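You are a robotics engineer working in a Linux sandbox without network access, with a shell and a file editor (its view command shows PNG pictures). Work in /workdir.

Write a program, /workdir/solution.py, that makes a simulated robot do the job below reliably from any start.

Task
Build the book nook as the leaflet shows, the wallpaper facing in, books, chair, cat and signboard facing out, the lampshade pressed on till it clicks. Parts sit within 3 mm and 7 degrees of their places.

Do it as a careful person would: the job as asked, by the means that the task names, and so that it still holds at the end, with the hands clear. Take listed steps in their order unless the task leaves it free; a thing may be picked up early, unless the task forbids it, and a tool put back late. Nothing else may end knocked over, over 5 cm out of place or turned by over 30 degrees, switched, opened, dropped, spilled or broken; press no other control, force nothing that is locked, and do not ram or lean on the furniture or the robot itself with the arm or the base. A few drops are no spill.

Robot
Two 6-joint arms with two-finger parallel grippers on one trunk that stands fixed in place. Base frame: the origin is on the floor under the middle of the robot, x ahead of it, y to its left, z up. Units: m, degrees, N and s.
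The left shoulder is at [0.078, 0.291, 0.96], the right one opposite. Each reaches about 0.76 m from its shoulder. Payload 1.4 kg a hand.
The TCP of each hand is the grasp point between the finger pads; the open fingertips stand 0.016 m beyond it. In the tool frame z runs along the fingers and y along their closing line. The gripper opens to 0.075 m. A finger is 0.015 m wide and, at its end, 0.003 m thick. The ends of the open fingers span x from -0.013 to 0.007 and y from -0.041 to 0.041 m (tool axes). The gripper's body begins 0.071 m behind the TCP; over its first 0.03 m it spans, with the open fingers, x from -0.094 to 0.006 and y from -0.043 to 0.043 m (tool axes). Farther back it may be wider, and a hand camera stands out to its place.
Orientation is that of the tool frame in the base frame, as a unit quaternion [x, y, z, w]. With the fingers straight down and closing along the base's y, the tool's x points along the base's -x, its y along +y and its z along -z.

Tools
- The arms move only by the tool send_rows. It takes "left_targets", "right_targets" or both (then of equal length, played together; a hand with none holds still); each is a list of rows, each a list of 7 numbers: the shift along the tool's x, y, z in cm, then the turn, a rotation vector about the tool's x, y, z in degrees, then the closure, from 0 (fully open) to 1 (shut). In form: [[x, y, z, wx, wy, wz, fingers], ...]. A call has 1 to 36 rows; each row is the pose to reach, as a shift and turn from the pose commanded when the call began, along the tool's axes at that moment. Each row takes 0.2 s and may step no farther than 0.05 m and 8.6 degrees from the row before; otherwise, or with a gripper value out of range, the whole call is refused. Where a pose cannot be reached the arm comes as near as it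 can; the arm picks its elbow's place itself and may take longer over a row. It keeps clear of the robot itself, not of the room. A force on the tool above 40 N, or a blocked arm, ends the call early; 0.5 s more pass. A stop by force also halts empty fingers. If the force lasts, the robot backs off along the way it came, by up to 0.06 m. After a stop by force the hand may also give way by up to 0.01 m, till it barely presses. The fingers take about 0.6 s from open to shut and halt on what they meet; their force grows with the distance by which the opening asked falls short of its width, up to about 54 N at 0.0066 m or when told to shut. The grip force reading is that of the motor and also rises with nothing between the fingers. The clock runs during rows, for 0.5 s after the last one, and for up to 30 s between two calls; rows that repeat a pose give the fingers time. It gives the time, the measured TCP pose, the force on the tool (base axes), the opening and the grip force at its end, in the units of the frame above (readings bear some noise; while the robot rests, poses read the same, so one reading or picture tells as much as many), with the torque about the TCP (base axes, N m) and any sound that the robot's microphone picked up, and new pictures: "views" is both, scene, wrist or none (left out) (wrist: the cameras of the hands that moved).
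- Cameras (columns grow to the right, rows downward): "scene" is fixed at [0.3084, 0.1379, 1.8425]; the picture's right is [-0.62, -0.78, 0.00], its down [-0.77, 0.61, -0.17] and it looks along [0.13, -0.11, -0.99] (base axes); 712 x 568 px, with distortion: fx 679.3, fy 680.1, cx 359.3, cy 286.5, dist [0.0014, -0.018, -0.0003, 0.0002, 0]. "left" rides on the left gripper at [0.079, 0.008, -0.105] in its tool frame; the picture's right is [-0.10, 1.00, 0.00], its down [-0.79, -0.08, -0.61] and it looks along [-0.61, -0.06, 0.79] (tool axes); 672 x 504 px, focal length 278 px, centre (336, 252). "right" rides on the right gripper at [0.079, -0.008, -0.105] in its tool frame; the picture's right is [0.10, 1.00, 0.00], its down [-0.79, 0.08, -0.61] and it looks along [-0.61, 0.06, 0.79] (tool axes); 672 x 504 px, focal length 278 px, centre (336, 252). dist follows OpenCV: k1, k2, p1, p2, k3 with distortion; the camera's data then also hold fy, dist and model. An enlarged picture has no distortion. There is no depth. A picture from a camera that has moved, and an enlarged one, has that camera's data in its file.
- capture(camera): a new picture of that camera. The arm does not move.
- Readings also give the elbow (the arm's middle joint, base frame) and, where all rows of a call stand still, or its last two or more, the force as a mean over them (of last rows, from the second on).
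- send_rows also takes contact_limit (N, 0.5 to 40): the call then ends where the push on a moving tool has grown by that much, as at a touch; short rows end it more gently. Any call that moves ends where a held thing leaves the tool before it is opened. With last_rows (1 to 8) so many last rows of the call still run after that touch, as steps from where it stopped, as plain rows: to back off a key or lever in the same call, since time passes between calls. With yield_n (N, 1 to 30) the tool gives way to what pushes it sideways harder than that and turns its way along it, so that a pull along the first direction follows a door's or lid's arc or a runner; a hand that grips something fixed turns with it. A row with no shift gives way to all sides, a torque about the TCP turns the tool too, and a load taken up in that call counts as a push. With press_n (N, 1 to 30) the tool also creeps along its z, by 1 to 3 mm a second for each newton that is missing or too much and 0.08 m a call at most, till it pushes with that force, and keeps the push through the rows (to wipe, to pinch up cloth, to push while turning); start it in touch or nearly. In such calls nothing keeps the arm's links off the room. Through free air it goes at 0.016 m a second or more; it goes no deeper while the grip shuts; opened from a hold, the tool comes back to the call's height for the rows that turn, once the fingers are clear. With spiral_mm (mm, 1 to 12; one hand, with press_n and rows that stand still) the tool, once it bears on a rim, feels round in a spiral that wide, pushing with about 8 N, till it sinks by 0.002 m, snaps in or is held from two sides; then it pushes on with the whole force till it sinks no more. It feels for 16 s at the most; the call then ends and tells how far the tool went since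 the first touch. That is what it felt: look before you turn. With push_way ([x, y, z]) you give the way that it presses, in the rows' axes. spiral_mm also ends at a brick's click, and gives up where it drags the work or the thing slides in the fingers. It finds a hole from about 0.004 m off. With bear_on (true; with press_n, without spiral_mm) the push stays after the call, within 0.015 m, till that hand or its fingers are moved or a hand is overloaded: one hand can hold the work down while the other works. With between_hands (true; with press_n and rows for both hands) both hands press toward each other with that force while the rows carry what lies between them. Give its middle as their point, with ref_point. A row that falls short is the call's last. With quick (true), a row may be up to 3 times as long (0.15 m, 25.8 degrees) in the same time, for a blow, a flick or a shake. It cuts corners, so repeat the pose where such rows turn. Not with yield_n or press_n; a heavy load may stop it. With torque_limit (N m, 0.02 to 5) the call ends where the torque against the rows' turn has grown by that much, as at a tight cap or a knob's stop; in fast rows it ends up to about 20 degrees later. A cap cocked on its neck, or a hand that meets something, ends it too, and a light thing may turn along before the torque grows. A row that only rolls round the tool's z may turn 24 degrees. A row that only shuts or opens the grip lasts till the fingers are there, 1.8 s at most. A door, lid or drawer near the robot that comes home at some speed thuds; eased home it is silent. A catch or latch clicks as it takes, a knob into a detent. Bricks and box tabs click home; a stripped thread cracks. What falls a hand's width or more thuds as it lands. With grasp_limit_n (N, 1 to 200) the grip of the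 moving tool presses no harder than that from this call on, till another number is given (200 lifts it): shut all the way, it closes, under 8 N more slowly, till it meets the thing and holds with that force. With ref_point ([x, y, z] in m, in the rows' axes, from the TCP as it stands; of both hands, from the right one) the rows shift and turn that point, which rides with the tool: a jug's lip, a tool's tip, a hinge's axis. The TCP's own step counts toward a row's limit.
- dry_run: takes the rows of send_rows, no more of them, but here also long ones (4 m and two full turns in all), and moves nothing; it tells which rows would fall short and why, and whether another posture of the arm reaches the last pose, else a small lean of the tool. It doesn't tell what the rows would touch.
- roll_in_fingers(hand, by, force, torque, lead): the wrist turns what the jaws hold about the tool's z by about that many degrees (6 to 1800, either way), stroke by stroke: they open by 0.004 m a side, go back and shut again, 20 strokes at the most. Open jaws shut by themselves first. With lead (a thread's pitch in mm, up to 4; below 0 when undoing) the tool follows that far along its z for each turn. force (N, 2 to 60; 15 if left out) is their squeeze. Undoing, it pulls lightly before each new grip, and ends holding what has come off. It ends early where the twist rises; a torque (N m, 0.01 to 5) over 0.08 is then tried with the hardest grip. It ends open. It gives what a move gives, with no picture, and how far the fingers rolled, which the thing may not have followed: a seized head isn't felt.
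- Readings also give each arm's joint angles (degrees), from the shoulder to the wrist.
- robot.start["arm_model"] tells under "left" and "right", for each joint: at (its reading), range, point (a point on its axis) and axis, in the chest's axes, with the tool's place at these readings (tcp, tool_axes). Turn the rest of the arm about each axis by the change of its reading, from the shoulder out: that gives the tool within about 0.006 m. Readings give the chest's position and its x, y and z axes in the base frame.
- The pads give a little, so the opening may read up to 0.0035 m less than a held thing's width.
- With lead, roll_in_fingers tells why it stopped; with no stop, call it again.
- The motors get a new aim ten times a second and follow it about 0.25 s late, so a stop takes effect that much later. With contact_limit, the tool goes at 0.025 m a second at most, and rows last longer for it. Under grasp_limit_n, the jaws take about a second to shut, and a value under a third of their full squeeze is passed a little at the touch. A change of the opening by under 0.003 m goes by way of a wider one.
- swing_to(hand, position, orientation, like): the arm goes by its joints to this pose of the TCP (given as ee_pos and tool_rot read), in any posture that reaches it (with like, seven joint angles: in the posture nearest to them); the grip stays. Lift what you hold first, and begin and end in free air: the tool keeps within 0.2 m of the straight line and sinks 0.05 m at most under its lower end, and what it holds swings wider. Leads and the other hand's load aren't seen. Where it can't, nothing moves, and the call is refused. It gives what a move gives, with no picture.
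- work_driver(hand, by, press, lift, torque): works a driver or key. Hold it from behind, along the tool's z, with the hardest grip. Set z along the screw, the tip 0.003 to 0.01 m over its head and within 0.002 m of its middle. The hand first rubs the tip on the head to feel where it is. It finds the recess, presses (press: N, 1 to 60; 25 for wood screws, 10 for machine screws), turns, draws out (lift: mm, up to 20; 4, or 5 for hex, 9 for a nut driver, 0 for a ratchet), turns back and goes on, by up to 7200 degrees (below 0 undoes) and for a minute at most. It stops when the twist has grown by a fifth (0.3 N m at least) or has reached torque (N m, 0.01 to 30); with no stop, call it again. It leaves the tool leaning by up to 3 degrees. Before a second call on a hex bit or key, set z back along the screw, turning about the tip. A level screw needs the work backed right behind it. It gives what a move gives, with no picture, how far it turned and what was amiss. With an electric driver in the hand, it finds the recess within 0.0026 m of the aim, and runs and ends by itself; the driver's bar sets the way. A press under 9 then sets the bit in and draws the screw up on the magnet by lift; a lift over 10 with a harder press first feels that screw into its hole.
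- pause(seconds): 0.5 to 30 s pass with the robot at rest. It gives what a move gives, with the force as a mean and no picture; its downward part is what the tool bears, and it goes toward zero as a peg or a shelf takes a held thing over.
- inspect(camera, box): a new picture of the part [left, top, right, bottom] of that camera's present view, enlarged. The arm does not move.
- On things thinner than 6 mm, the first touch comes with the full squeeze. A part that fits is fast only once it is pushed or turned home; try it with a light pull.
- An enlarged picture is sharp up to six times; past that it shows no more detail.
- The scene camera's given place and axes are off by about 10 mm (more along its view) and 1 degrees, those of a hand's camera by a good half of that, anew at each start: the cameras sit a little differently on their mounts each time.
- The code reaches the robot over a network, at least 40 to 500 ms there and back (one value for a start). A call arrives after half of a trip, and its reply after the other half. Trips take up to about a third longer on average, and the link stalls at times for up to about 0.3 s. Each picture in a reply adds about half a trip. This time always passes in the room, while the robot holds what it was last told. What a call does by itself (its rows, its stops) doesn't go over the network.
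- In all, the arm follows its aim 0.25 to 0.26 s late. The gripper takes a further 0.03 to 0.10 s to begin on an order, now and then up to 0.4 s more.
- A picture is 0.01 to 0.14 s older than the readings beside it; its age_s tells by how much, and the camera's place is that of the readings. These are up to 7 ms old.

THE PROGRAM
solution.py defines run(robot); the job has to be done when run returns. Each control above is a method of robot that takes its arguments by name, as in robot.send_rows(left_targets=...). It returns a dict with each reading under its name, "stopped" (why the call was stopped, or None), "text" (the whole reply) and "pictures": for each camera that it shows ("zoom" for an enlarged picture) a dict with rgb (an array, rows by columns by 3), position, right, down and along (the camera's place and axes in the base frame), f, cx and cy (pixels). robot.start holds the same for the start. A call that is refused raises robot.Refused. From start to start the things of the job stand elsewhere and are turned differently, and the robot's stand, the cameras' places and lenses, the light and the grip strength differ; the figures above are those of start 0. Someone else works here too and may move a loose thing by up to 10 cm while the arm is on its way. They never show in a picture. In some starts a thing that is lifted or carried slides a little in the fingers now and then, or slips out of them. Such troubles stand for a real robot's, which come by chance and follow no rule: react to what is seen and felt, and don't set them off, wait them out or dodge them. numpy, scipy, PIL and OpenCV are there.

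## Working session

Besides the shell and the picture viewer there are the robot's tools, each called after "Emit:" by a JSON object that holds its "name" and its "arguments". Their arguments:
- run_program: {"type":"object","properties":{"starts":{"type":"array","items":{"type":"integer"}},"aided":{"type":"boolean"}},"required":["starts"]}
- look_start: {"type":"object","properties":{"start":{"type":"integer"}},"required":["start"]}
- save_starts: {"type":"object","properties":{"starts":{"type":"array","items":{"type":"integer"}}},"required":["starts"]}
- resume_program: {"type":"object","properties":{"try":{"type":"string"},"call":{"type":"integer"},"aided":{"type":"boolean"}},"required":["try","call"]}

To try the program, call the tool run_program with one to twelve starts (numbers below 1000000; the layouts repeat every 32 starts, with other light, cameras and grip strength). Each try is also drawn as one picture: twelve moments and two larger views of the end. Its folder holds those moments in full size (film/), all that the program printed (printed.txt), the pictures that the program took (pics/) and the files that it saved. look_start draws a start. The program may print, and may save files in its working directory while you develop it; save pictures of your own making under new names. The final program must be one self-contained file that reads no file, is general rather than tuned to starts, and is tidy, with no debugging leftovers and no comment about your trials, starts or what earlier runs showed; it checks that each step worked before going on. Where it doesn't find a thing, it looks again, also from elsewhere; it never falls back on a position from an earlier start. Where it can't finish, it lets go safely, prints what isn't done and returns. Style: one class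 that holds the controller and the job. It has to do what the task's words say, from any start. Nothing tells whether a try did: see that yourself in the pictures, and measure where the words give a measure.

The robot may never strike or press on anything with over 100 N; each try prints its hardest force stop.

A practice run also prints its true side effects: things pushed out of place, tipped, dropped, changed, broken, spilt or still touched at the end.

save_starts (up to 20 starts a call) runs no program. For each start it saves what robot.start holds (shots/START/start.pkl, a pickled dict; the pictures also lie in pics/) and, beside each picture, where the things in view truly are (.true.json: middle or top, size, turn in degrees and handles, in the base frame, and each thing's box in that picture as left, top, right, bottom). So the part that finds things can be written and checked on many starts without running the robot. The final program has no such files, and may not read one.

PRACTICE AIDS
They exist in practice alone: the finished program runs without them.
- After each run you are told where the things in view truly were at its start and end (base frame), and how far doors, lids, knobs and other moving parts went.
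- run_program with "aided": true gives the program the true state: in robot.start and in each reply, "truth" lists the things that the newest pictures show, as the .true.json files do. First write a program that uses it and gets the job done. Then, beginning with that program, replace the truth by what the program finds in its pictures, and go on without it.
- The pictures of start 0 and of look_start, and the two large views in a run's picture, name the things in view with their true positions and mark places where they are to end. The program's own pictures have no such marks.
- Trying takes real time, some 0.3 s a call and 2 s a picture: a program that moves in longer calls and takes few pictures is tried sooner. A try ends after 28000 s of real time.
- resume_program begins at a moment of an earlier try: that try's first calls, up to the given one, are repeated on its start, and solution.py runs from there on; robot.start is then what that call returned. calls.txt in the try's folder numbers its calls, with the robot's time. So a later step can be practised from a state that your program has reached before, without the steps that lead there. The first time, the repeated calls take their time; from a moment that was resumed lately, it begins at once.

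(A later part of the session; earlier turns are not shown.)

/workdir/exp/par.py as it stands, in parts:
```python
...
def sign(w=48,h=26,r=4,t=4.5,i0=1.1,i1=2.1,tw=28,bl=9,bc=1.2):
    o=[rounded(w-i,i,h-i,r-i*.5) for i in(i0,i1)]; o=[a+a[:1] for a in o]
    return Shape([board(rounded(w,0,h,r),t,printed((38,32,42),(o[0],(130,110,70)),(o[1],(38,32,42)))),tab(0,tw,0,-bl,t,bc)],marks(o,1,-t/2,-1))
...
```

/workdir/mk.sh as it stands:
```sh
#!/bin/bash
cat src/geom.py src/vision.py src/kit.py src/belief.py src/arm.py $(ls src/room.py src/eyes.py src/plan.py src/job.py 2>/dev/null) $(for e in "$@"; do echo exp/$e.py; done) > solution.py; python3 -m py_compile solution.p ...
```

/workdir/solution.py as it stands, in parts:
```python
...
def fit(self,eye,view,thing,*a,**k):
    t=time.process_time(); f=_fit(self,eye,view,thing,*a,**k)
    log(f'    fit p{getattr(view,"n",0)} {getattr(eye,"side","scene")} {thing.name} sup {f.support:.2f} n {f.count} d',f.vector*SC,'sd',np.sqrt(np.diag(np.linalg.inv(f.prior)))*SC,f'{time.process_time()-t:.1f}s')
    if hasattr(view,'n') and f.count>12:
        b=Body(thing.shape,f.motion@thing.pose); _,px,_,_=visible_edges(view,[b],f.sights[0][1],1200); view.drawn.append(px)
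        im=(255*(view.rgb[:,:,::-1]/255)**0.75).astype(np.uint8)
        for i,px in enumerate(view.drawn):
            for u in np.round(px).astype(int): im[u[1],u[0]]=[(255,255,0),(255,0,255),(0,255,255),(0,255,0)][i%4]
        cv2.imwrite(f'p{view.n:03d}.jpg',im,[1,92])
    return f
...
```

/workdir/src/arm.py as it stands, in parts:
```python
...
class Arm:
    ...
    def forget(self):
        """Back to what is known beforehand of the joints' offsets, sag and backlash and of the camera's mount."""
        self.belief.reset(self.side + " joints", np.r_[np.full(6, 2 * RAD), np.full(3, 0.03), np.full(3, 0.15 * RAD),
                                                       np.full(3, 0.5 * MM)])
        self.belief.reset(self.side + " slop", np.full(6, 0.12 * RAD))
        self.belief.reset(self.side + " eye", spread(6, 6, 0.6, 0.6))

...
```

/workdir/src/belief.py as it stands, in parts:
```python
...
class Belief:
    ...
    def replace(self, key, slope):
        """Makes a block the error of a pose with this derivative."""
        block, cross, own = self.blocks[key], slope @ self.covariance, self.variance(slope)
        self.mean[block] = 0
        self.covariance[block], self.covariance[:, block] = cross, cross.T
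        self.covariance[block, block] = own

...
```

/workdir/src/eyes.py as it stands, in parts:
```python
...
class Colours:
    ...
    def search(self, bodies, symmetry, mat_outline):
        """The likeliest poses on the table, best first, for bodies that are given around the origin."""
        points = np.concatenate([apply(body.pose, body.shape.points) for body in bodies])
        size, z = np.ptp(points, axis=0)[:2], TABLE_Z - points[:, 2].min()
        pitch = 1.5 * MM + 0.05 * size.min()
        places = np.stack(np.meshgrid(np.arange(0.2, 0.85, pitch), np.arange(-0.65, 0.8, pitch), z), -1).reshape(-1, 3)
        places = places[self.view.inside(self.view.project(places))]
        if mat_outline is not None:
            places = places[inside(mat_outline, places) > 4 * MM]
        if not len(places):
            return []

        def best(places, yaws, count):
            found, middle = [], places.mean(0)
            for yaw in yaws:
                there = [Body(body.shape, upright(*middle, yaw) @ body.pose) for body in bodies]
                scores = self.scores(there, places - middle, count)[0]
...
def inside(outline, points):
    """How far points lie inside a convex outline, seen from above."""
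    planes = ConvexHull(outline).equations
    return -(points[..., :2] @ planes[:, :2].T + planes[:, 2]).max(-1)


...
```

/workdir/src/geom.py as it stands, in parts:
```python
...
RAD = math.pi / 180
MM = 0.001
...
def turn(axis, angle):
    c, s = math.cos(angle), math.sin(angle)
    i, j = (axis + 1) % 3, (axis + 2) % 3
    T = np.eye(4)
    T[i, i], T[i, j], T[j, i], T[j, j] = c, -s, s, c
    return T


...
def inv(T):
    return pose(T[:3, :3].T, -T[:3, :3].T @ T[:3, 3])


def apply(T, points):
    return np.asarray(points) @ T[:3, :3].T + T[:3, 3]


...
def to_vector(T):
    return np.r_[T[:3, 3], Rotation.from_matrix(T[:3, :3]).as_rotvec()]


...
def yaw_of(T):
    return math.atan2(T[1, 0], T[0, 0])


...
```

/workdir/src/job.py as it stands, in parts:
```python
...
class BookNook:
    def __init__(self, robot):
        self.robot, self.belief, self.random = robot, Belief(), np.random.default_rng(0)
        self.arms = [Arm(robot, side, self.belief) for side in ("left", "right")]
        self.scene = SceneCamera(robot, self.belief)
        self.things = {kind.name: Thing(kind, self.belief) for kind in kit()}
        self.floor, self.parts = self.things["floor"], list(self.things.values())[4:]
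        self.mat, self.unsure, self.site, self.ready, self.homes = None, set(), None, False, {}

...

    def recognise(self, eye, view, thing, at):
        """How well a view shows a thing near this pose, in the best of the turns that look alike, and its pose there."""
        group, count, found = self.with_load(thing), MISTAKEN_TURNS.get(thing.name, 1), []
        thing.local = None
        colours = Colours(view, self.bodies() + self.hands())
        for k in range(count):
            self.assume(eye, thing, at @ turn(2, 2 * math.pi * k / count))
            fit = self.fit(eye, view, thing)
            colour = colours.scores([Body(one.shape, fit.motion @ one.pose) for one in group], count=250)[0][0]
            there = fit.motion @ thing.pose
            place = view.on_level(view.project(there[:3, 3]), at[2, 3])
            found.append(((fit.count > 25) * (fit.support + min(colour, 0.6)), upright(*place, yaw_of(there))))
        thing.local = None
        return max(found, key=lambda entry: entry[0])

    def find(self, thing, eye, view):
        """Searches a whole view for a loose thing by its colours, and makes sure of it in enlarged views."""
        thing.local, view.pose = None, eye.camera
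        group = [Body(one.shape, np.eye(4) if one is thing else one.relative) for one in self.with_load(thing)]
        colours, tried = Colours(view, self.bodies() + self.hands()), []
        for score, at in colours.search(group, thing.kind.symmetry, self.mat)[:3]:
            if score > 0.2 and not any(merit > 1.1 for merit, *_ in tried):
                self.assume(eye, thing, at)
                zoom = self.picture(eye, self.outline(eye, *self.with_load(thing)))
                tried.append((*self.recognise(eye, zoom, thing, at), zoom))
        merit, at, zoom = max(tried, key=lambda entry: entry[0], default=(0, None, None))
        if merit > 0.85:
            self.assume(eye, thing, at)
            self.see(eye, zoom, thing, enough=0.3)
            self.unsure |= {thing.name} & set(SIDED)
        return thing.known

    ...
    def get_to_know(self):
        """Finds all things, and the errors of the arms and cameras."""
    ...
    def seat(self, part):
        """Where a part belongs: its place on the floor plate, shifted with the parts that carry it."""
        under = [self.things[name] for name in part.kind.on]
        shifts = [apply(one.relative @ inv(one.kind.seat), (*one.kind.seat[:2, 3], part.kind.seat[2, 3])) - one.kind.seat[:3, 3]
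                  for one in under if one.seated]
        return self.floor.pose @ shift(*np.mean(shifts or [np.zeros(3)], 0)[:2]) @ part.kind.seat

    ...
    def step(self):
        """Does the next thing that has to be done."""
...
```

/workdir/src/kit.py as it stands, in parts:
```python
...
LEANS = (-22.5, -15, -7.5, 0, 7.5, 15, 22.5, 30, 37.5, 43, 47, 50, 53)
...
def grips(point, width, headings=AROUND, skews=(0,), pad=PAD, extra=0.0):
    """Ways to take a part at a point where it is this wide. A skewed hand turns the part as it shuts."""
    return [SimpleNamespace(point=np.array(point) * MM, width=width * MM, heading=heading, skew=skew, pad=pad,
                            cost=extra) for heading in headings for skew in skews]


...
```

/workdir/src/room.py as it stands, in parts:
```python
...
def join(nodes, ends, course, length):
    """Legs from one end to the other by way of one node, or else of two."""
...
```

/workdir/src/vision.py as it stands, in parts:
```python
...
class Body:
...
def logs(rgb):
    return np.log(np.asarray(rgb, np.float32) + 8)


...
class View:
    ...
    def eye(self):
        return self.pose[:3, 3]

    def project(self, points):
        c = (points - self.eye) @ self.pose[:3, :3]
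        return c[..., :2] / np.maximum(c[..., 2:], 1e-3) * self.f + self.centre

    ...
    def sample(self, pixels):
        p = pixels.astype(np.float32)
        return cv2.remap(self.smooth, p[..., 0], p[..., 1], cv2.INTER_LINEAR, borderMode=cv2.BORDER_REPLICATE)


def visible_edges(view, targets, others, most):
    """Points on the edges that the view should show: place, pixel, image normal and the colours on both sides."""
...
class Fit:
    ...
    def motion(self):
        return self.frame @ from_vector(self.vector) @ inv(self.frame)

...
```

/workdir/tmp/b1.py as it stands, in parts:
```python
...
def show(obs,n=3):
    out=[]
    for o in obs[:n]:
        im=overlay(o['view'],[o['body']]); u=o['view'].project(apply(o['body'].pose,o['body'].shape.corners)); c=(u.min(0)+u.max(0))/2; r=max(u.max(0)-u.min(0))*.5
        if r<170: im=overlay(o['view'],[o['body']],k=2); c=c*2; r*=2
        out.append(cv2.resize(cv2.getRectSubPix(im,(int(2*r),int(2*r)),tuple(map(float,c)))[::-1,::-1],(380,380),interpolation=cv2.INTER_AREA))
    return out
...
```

View /workdir/tmp/a.png

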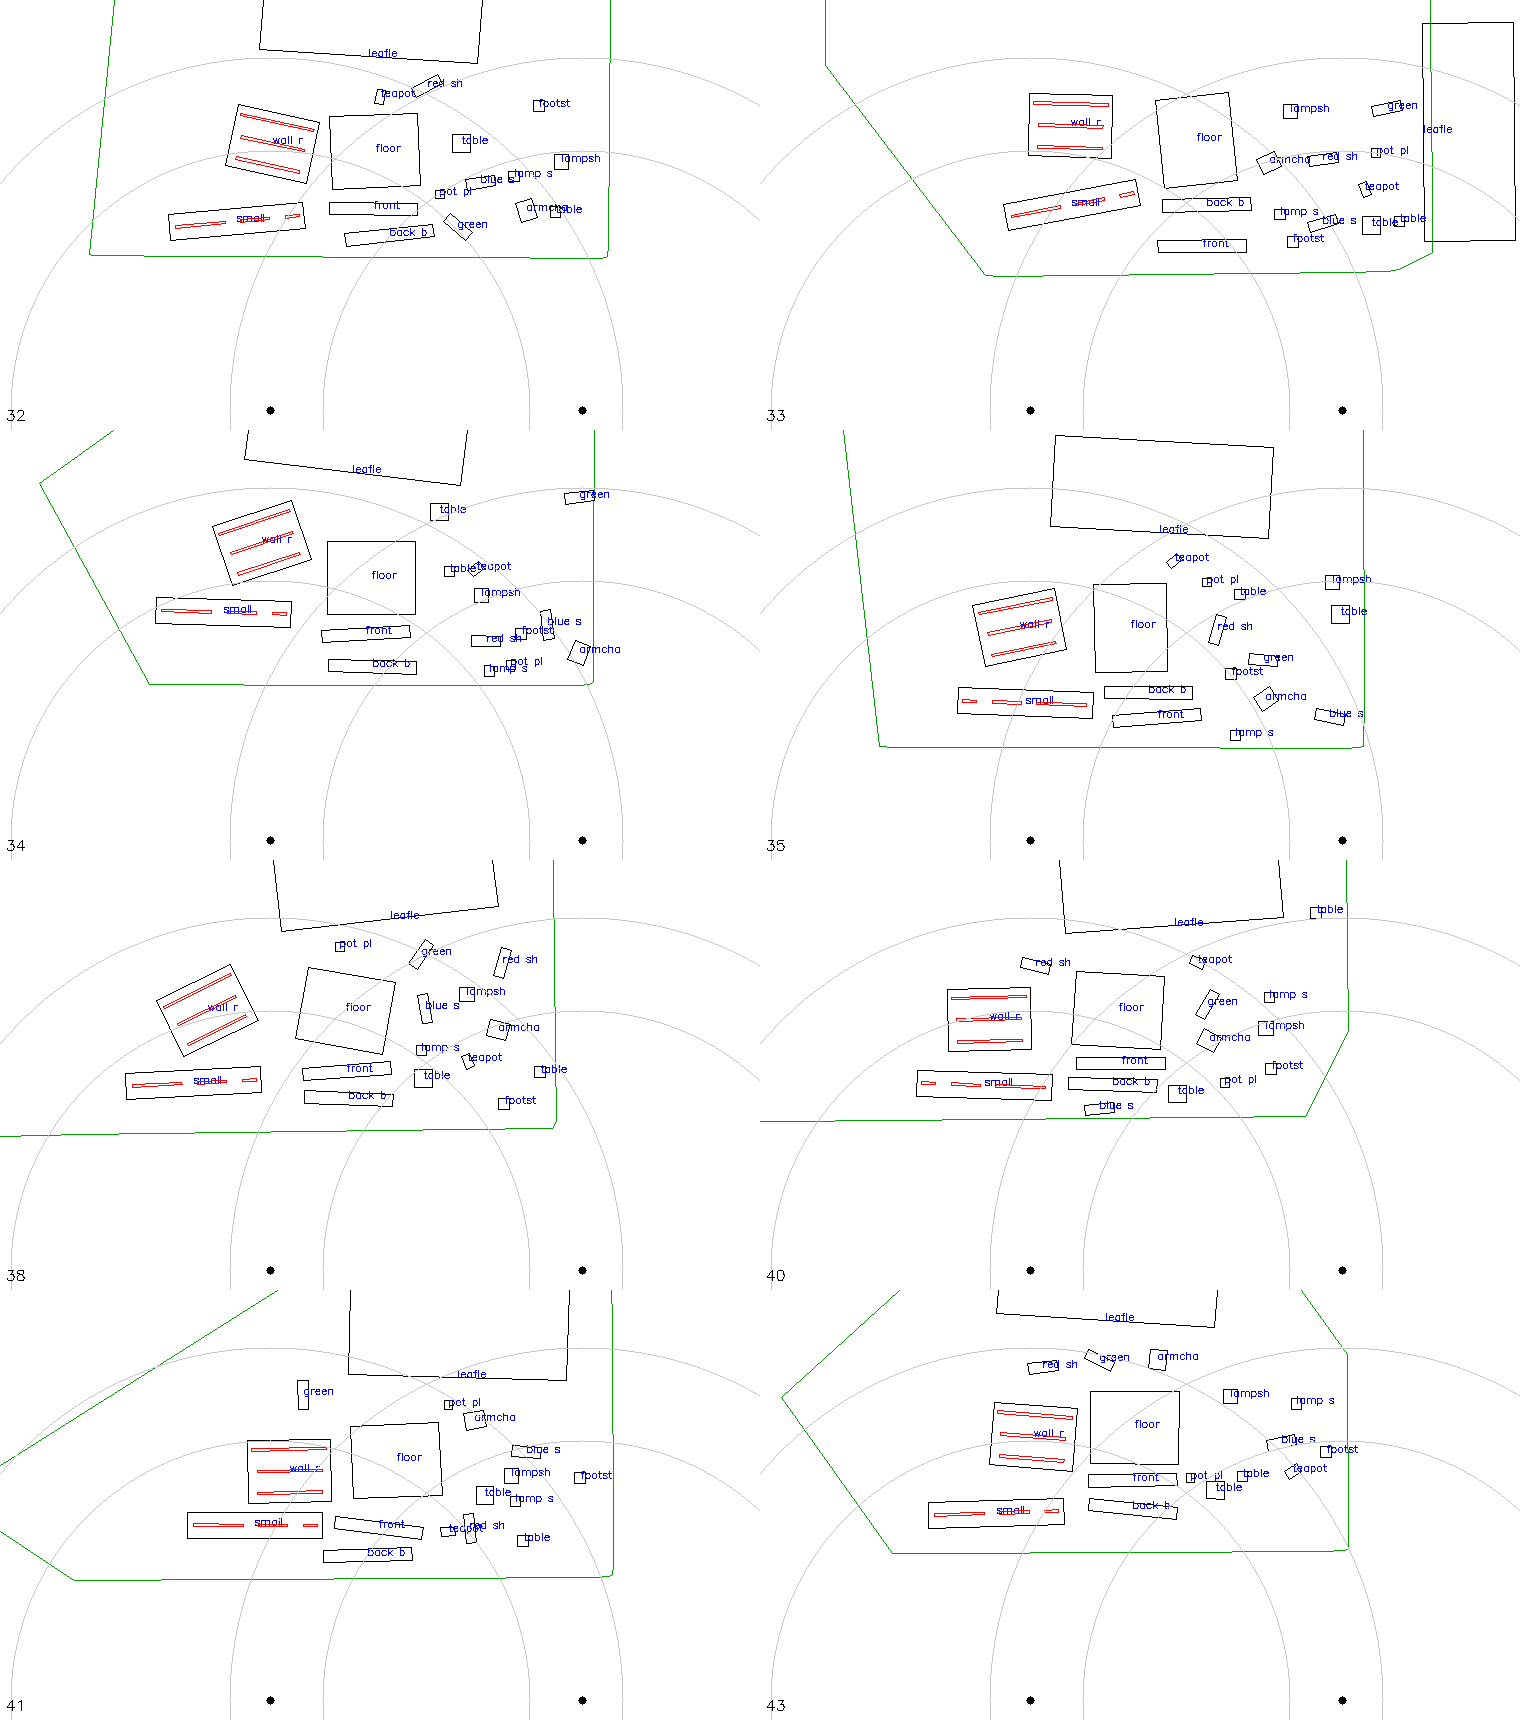

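```bash
cd /workdir && df -h . | tail -1; ls runs/011_start5 | head -20; ls runs/011_start5/pics | head -8; head -12 runs/011_start5/calls.txt | cut -c1-200; du -sh runs
cat > exp/dbg.py <<'E'

import time, pickle
LOG=open('log.txt','w'); FITS=open('fits.pkl','wb')
SC=np.array([1e3,1e3,1e3,1/RAD,1/RAD,1/RAD]); J=[None]
def log(*a):
    LOG.write(' '.join(np.array2string(x,precision=1 if np.abs(x).max()>.5 else 2,suppress_small=True,max_line_width=200) if isinstance(x,np.ndarray) else f'{x:.3g}' if isinstance(x,float) else str(x) for x in a)+'\n'); LOG.flush()
NPIC=[0]; NCALL=[0]
def clock(job=None): return round(max(a.reply['clock'] for a in J[0].arms))
class Counted:
    def __init__(s,r): s.r=r; s.start=r.start; s.Refused=r.Refused
    def __getattr__(s,n):
        def f(**k):
            NCALL[0]+=1; r=getattr(s.r,n)(**k); s.last=r
            extra=[l for l in r.get('text','').split('\n') if not l.startswith(('left','right','chest','clock','stops so far','picture','zoom','Picture'))and l.strip()]
            if n!='inspect' and (extra or r.get('stopped')): log('      call',NCALL[0],r.get('stopped'),str(extra)[:300])
            return r
        return f
def patch(name):
    def deco(f):
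        old=getattr(BookNook,name); setattr(BookNook,name,lambda *a,**k:f(old,*a,**k))
    return deco
@patch('__init__')
def _(old,self,robot): J[0]=self; old(self,Counted(robot))
@patch('picture')
def _(old,self,eye,*a,**k):
    v=old(self,eye,*a,**k); NPIC[0]+=1; v.n=NPIC[0]; v.call=NCALL[0]; v.drawn={}; return v
def draw(view,name,f):
    if f.count>12:
        view.drawn[name]=visible_edges(view,[Body(f.moving[0].shape,f.motion@f.frame)],f.others,900)[1]
    im=(255*(view.rgb[:,:,::-1]/255)**0.75).astype(np.uint8)
    for i,px in enumerate(view.drawn.values()):
        for u in np.round(px).astype(int): im[u[1],u[0]]=[(255,255,0),(255,0,255),(0,255,255),(0,255,0)][i%4]
    cv2.imwrite(f'p{view.n:03d}.jpg',im,[1,88])
@patch('fit')
def _(old,self,eye,view,thing,*a,**k):
    t=time.process_time(); f=old(self,eye,view,thing,*a,**k)
    log(f'      fit p{view.n} {getattr(eye,"side","scene")[0]} {thing.name} {f.support:.2f} n{f.count} d',f.vector*SC,'sd',np.sqrt(np.diag(f.covariance))*SC,f'{time.process_time()-t:.1f}s')
    if thing.name not in view.drawn: draw(view,thing.name,f)
    return f
@patch('accept')
def _(old,self,eye,view,thing,f):
    draw(view,thing.name,f); old(self,eye,view,thing,f)
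    pickle.dump(dict(n=view.n,call=view.call,name=thing.name,eye=getattr(eye,'side','scene'),cam=eye.camera,pose=thing.pose,held=isinstance(thing.parent,Arm),support=f.support,balance=view.balance,
       hand=(eye.pose,eye.gap) if isinstance(eye,Arm) else None,others=[(b.name,b.pose) for b in f.others if b.name]),FITS); FITS.flush()
def told(name,show):
    @patch(name)
    def _(old,self,*a,**k):
        log(f'{"  "*DEPTH[0]}> {name}',*show(*a),f't{clock()} c{NCALL[0]} cpu{time.process_time():.0f}'); DEPTH[0]+=1
        try: return old(self,*a,**k)
        finally: DEPTH[0]-=1
DEPTH=[0]
def xyz(T): return np.r_[T[:3,3]*1e3,yaw_of(T)/RAD]
for n_,s_ in dict(survey=lambda:(),review=lambda:(),calibrate=lambda a:(a.side,),examine=lambda p:(p.name,),explore=lambda m,v:([t.name for t in m],),
    take=lambda a,t,k:(a.side,t.name,'lean',LEANS[k%len(LEANS)],'head',t.kind.grips[k].heading,'skew',t.kind.grips[k].skew,xyz(t.pose)),
    mount=lambda a,p:(p.name,'gap',a.gap*1e3,'in hand',to_vector(inv(turn(1,math.pi))@p.relative)*SC),set_down=lambda a,s:(xyz(s),),slide=lambda b,h,g:(b.name,xyz(b.pose),xyz(g)),let_go=lambda a,p:()).items(): told(n_,s_)
@patch('recognise')
def _(old,self,eye,view,thing,at):
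    r=old(self,eye,view,thing,at); log('    recognise',thing.name,float(r[0]),xyz(r[1])); return r
def miss(job,part):
    M=inv(job.seat(part))@part.pose; M=M@min(part.kind.turns,key=lambda T:abs(yaw_of(M@T))); return to_vector(M)*SC
@patch('look')
def _(old,self,arm,part):
    before=miss(self,part); old(self,arm,part); log('    look',f'p{NPIC[0]}',part.name,'before',before,'after',miss(self,part),'F',np.array(arm.reply[arm.side+'_force']))
_books=books_in_front
def books_in_front(view,shelf):
    side = np.sign(apply(inv(shelf), view.eye)[1])
    points = np.stack(np.meshgrid(np.linspace(-22, 22, 60), side * 9.95, np.linspace(10, 22, 7)), -1)[0] * MM
    level = logs(view.sample(view.project(apply(shelf, points))))
    log('    books p%d'%view.n,float(np.median(np.abs(level[3:] - level[:-3]).mean((0, 2)))),side); return _books(view,shelf)
def save(job,name):
    S=dict(b=(job.belief.blocks,job.belief.mean,job.belief.covariance),n=NPIC[0],calls=NCALL[0],
      things={n:(getattr(t.parent,'name',getattr(t.parent,'side',None)),t.local,t.seated) for n,t in job.things.items()},
      arms=[dict({k:v for k,v in vars(a).items() if k not in('robot','belief','reply','lens','load')},load=a.load.name if a.load else None) for a in job.arms],
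      scene=(job.scene.lens.given,job.scene.balance),extra={k:v for k,v in vars(job).items() if k not in('robot','belief','arms','scene','things','floor','parts')},
      layout=dict(mat=job.mat,poses={t.name:t.pose for t in job.things.values() if t.known}))
    pickle.dump(S,open(name,'wb'))
def load(job,name):
    S=pickle.load(open(name,'rb')); job.belief.blocks,job.belief.mean,job.belief.covariance=S['b']; NPIC[0]=S['n']; NCALL[0]=S['calls']; par=dict(job.things,**{a.side:a for a in job.arms})
    for n,(p,l,s) in S['things'].items(): t=job.things[n]; t.parent=par.get(p); t.local=l; t.seated=s
    for a,d in zip(job.arms,S['arms']): vars(a).update(d); a.load=job.things.get(a.load)
    job.scene.lens.given,job.scene.balance=S['scene']; vars(job).update(S['extra'])
@patch('step')
def _(old,self):
    save(self,f's{NCALL[0]:04d}.pkl'); return old(self)
def calib(job):
    for arm in job.arms:
        b=job.belief[arm.side+' joints']; log(arm.side,'offsets',b[:6]/RAD,'sag',b[6:9]*100,'backlash',b[9:12]/RAD,'eye',job.belief[arm.side+' eye']*SC,'lag',arm.lag/RAD,'fric',arm.friction/RAD)
E
cat > exp/e9.py <<'E'
def run(robot):
    job=BookNook(robot)
    try:
        job.get_to_know(); calib(job)
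        while job.unsure: job.step()
    except Trouble as e: print('TROUBLE',e)
    save(job,'end.pkl'); calib(job); print('missing',[t.name for t in job.things.values() if not t.known],clock(),NCALL,time.process_time())
    for t in job.things.values():
        if t.known: log(t.name,xyz(t.pose))
E
sed -i 's/if score > 0.2 and not any(merit > 1.1 for/if score > 0.2 and not any(merit > 1.15 for/' src/job.py
python3 - <<'E'
s=open('/workdir/src/eyes.py').read()
s=s.replace("places = places[inside(mat_outline, places) > 4 * MM]","places = places[inside(mat_outline, places) > 4 * MM + 0.2 * size.min()]")
open('/workdir/src/eyes.py','w').write(s)
E
./mk.sh dbg e9
```

```text
/dev/vda        252G  2.7G   79G   4% /
calls.txt
film
film.png
log.txt
p002.jpg
p003.jpg
p004.jpg
p005.jpg
p006.jpg
p007.jpg
p008.jpg
p009.jpg
p010.jpg
p011.jpg
p012.jpg
p013.jpg
p014.jpg
p015.jpg
p016.jpg
p017.jpg
000_left.json
000_left.png
000_right.json
000_right.png
000_scene.json
000_scene.png
003_zoom.json
003_zoom.png
1 2.6 s swing_to
2 3.7 s swing_to
3 3.9 s inspect
4 11.9 s send_rows
5 12.2 s inspect
6 15.8 s send_rows
7 16.0 s inspect
8 19.9 s send_rows
9 20.2 s inspect
10 22.6 s send_rows
11 22.8 s inspect
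12 28.3 s send_rows
1.1G	runs
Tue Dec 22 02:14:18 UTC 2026
```

Emit:
{"name": "run_program", "arguments": {"starts": [36,37]}}

```text
start 36: the program ran to its end; ended at 332 s after 155 calls; force stops 0; side effects: none; picture: runs/013_start36/film.png
truly, at the start (base frame, m): model floor middle [0.509, 0.075, 0.75], turned 109.0 degrees; model bookshelf middle [0.435, -0.165, 0.757], turned -148.0 degrees; model bookshelf middle [0.288, -0.178, 0.757], turned 178.0 degrees; model bookshelf middle [0.481, -0.264, 0.757], turned -134.0 degrees; model armchair middle [0.396, -0.293, 0.761], turned 157.0 degrees; model pot plant middle [0.383, -0.093, 0.752], turned 161.0 degrees; model lamp stand middle [0.339, -0.115, 0.773], turned -132.0 degrees; model footstool middle [0.346, -0.18, 0.747], turned -49.0 degrees; model table leg middle [0.551, -0.135, 0.754], turned -72.0 degrees; model table disc middle [0.549, -0.255, 0.747], turned 58.0 degrees; model teapot middle [0.473, -0.075, 0.748], turned 120.0 degrees; model window wall middle [0.544, 0.304, 0.809], turned -74.0 degrees; model picture wall middle [0.504, 0.293, 0.813], turned -74.0 degrees; model clock wall middle [0.464, 0.281, 0.813], turned -74.0 degrees; model signboard middle [0.37, 0.4, 0.762], turned -94.0 degrees; model railing middle [0.363, 0.295, 0.762], turned -94.0 degrees
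truly, at the end (base frame, m): model floor middle [0.509, 0.075, 0.75], turned 109.0 degrees; model bookshelf middle [0.435, -0.165, 0.757], turned -148.0 degrees; model bookshelf middle [0.288, -0.178, 0.757], turned 178.0 degrees; model bookshelf middle [0.481, -0.264, 0.757], turned -134.0 degrees; model armchair middle [0.396, -0.293, 0.761], turned 157.0 degrees; model pot plant middle [0.383, -0.093, 0.752], turned 161.0 degrees; model lamp stand middle [0.339, -0.115, 0.773], turned -132.0 degrees; model footstool middle [0.346, -0.18, 0.747], turned -49.0 degrees; model table leg middle [0.551, -0.135, 0.754], turned -72.0 degrees; model table disc middle [0.549, -0.255, 0.747], turned 58.0 degrees; model teapot middle [0.473, -0.075, 0.748], turned 120.0 degrees; model window wall middle [0.544, 0.304, 0.809], turned -74.0 degrees; model picture wall middle [0.504, 0.293, 0.813], turned -74.0 degrees; model clock wall middle [0.464, 0.281, 0.813], turned -74.0 degrees; model signboard middle [0.37, 0.4, 0.762], turned -94.0 degrees; model railing middle [0.363, 0.295, 0.762], turned -94.0 degrees
TROUBLE the floor plate cannot be seen well enough
missing ['wall rack', 'footstool', 'table leg', 'window wall', 'picture wall', 'clock wall'] 332 [155] 148.038480786

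start 37: the program ran to its end; ended at 169 s after 68 calls; force stops 0; side effects: none; picture: runs/013_start37/film.png
truly, at the start (base frame, m): model floor middle [0.51, 0.029, 0.75], turned -89.0 degrees; model bookshelf middle [0.355, -0.194, 0.757], turned 151.0 degrees; model bookshelf middle [0.534, -0.112, 0.757], turned -142.0 degrees; model bookshelf middle [0.58, -0.225, 0.757], turned -11.0 degrees; model armchair middle [0.553, -0.338, 0.761], turned 113.0 degrees; model pot plant middle [0.691, -0.386, 0.752], turned -141.0 degrees; model lamp stand middle [0.654, -0.274, 0.773], turned -98.0 degrees; model footstool middle [0.387, -0.329, 0.747], turned -47.0 degrees; model table leg middle [0.441, -0.179, 0.754], turned -138.0 degrees; model table disc middle [0.438, -0.25, 0.747], turned -177.0 degrees; model teapot middle [0.578, -0.271, 0.748], turned -162.0 degrees; model window wall middle [0.561, 0.259, 0.809], turned -73.0 degrees; model picture wall middle [0.521, 0.247, 0.813], turned -73.0 degrees; model clock wall middle [0.48, 0.235, 0.813], turned -73.0 degrees; model signboard middle [0.393, 0.363, 0.762], turned -97.0 degrees; model railing middle [0.38, 0.258, 0.762], turned -97.0 degrees
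truly, at the end (base frame, m): model floor middle [0.51, 0.029, 0.75], turned -89.0 degrees; model bookshelf middle [0.355, -0.194, 0.757], turned 151.0 degrees; model bookshelf middle [0.534, -0.112, 0.757], turned -142.0 degrees; model bookshelf middle [0.58, -0.225, 0.757], turned -11.0 degrees; model armchair middle [0.553, -0.338, 0.761], turned 113.0 degrees; model pot plant middle [0.691, -0.386, 0.752], turned -141.0 degrees; model lamp stand middle [0.654, -0.274, 0.773], turned -98.0 degrees; model footstool middle [0.387, -0.329, 0.747], turned -47.0 degrees; model table leg middle [0.441, -0.179, 0.754], turned -138.0 degrees; model table disc middle [0.438, -0.25, 0.747], turned -177.0 degrees; model teapot middle [0.578, -0.271, 0.748], turned -162.0 degrees; model window wall middle [0.561, 0.259, 0.809], turned -73.0 degrees; model picture wall middle [0.521, 0.247, 0.813], turned -73.0 degrees; model clock wall middle [0.48, 0.235, 0.813], turned -73.0 degrees; model signboard middle [0.393, 0.363, 0.762], turned -97.0 degrees; model railing middle [0.38, 0.258, 0.762], turned -97.0 degrees
missing [] 169 [68] 53.294329138
```

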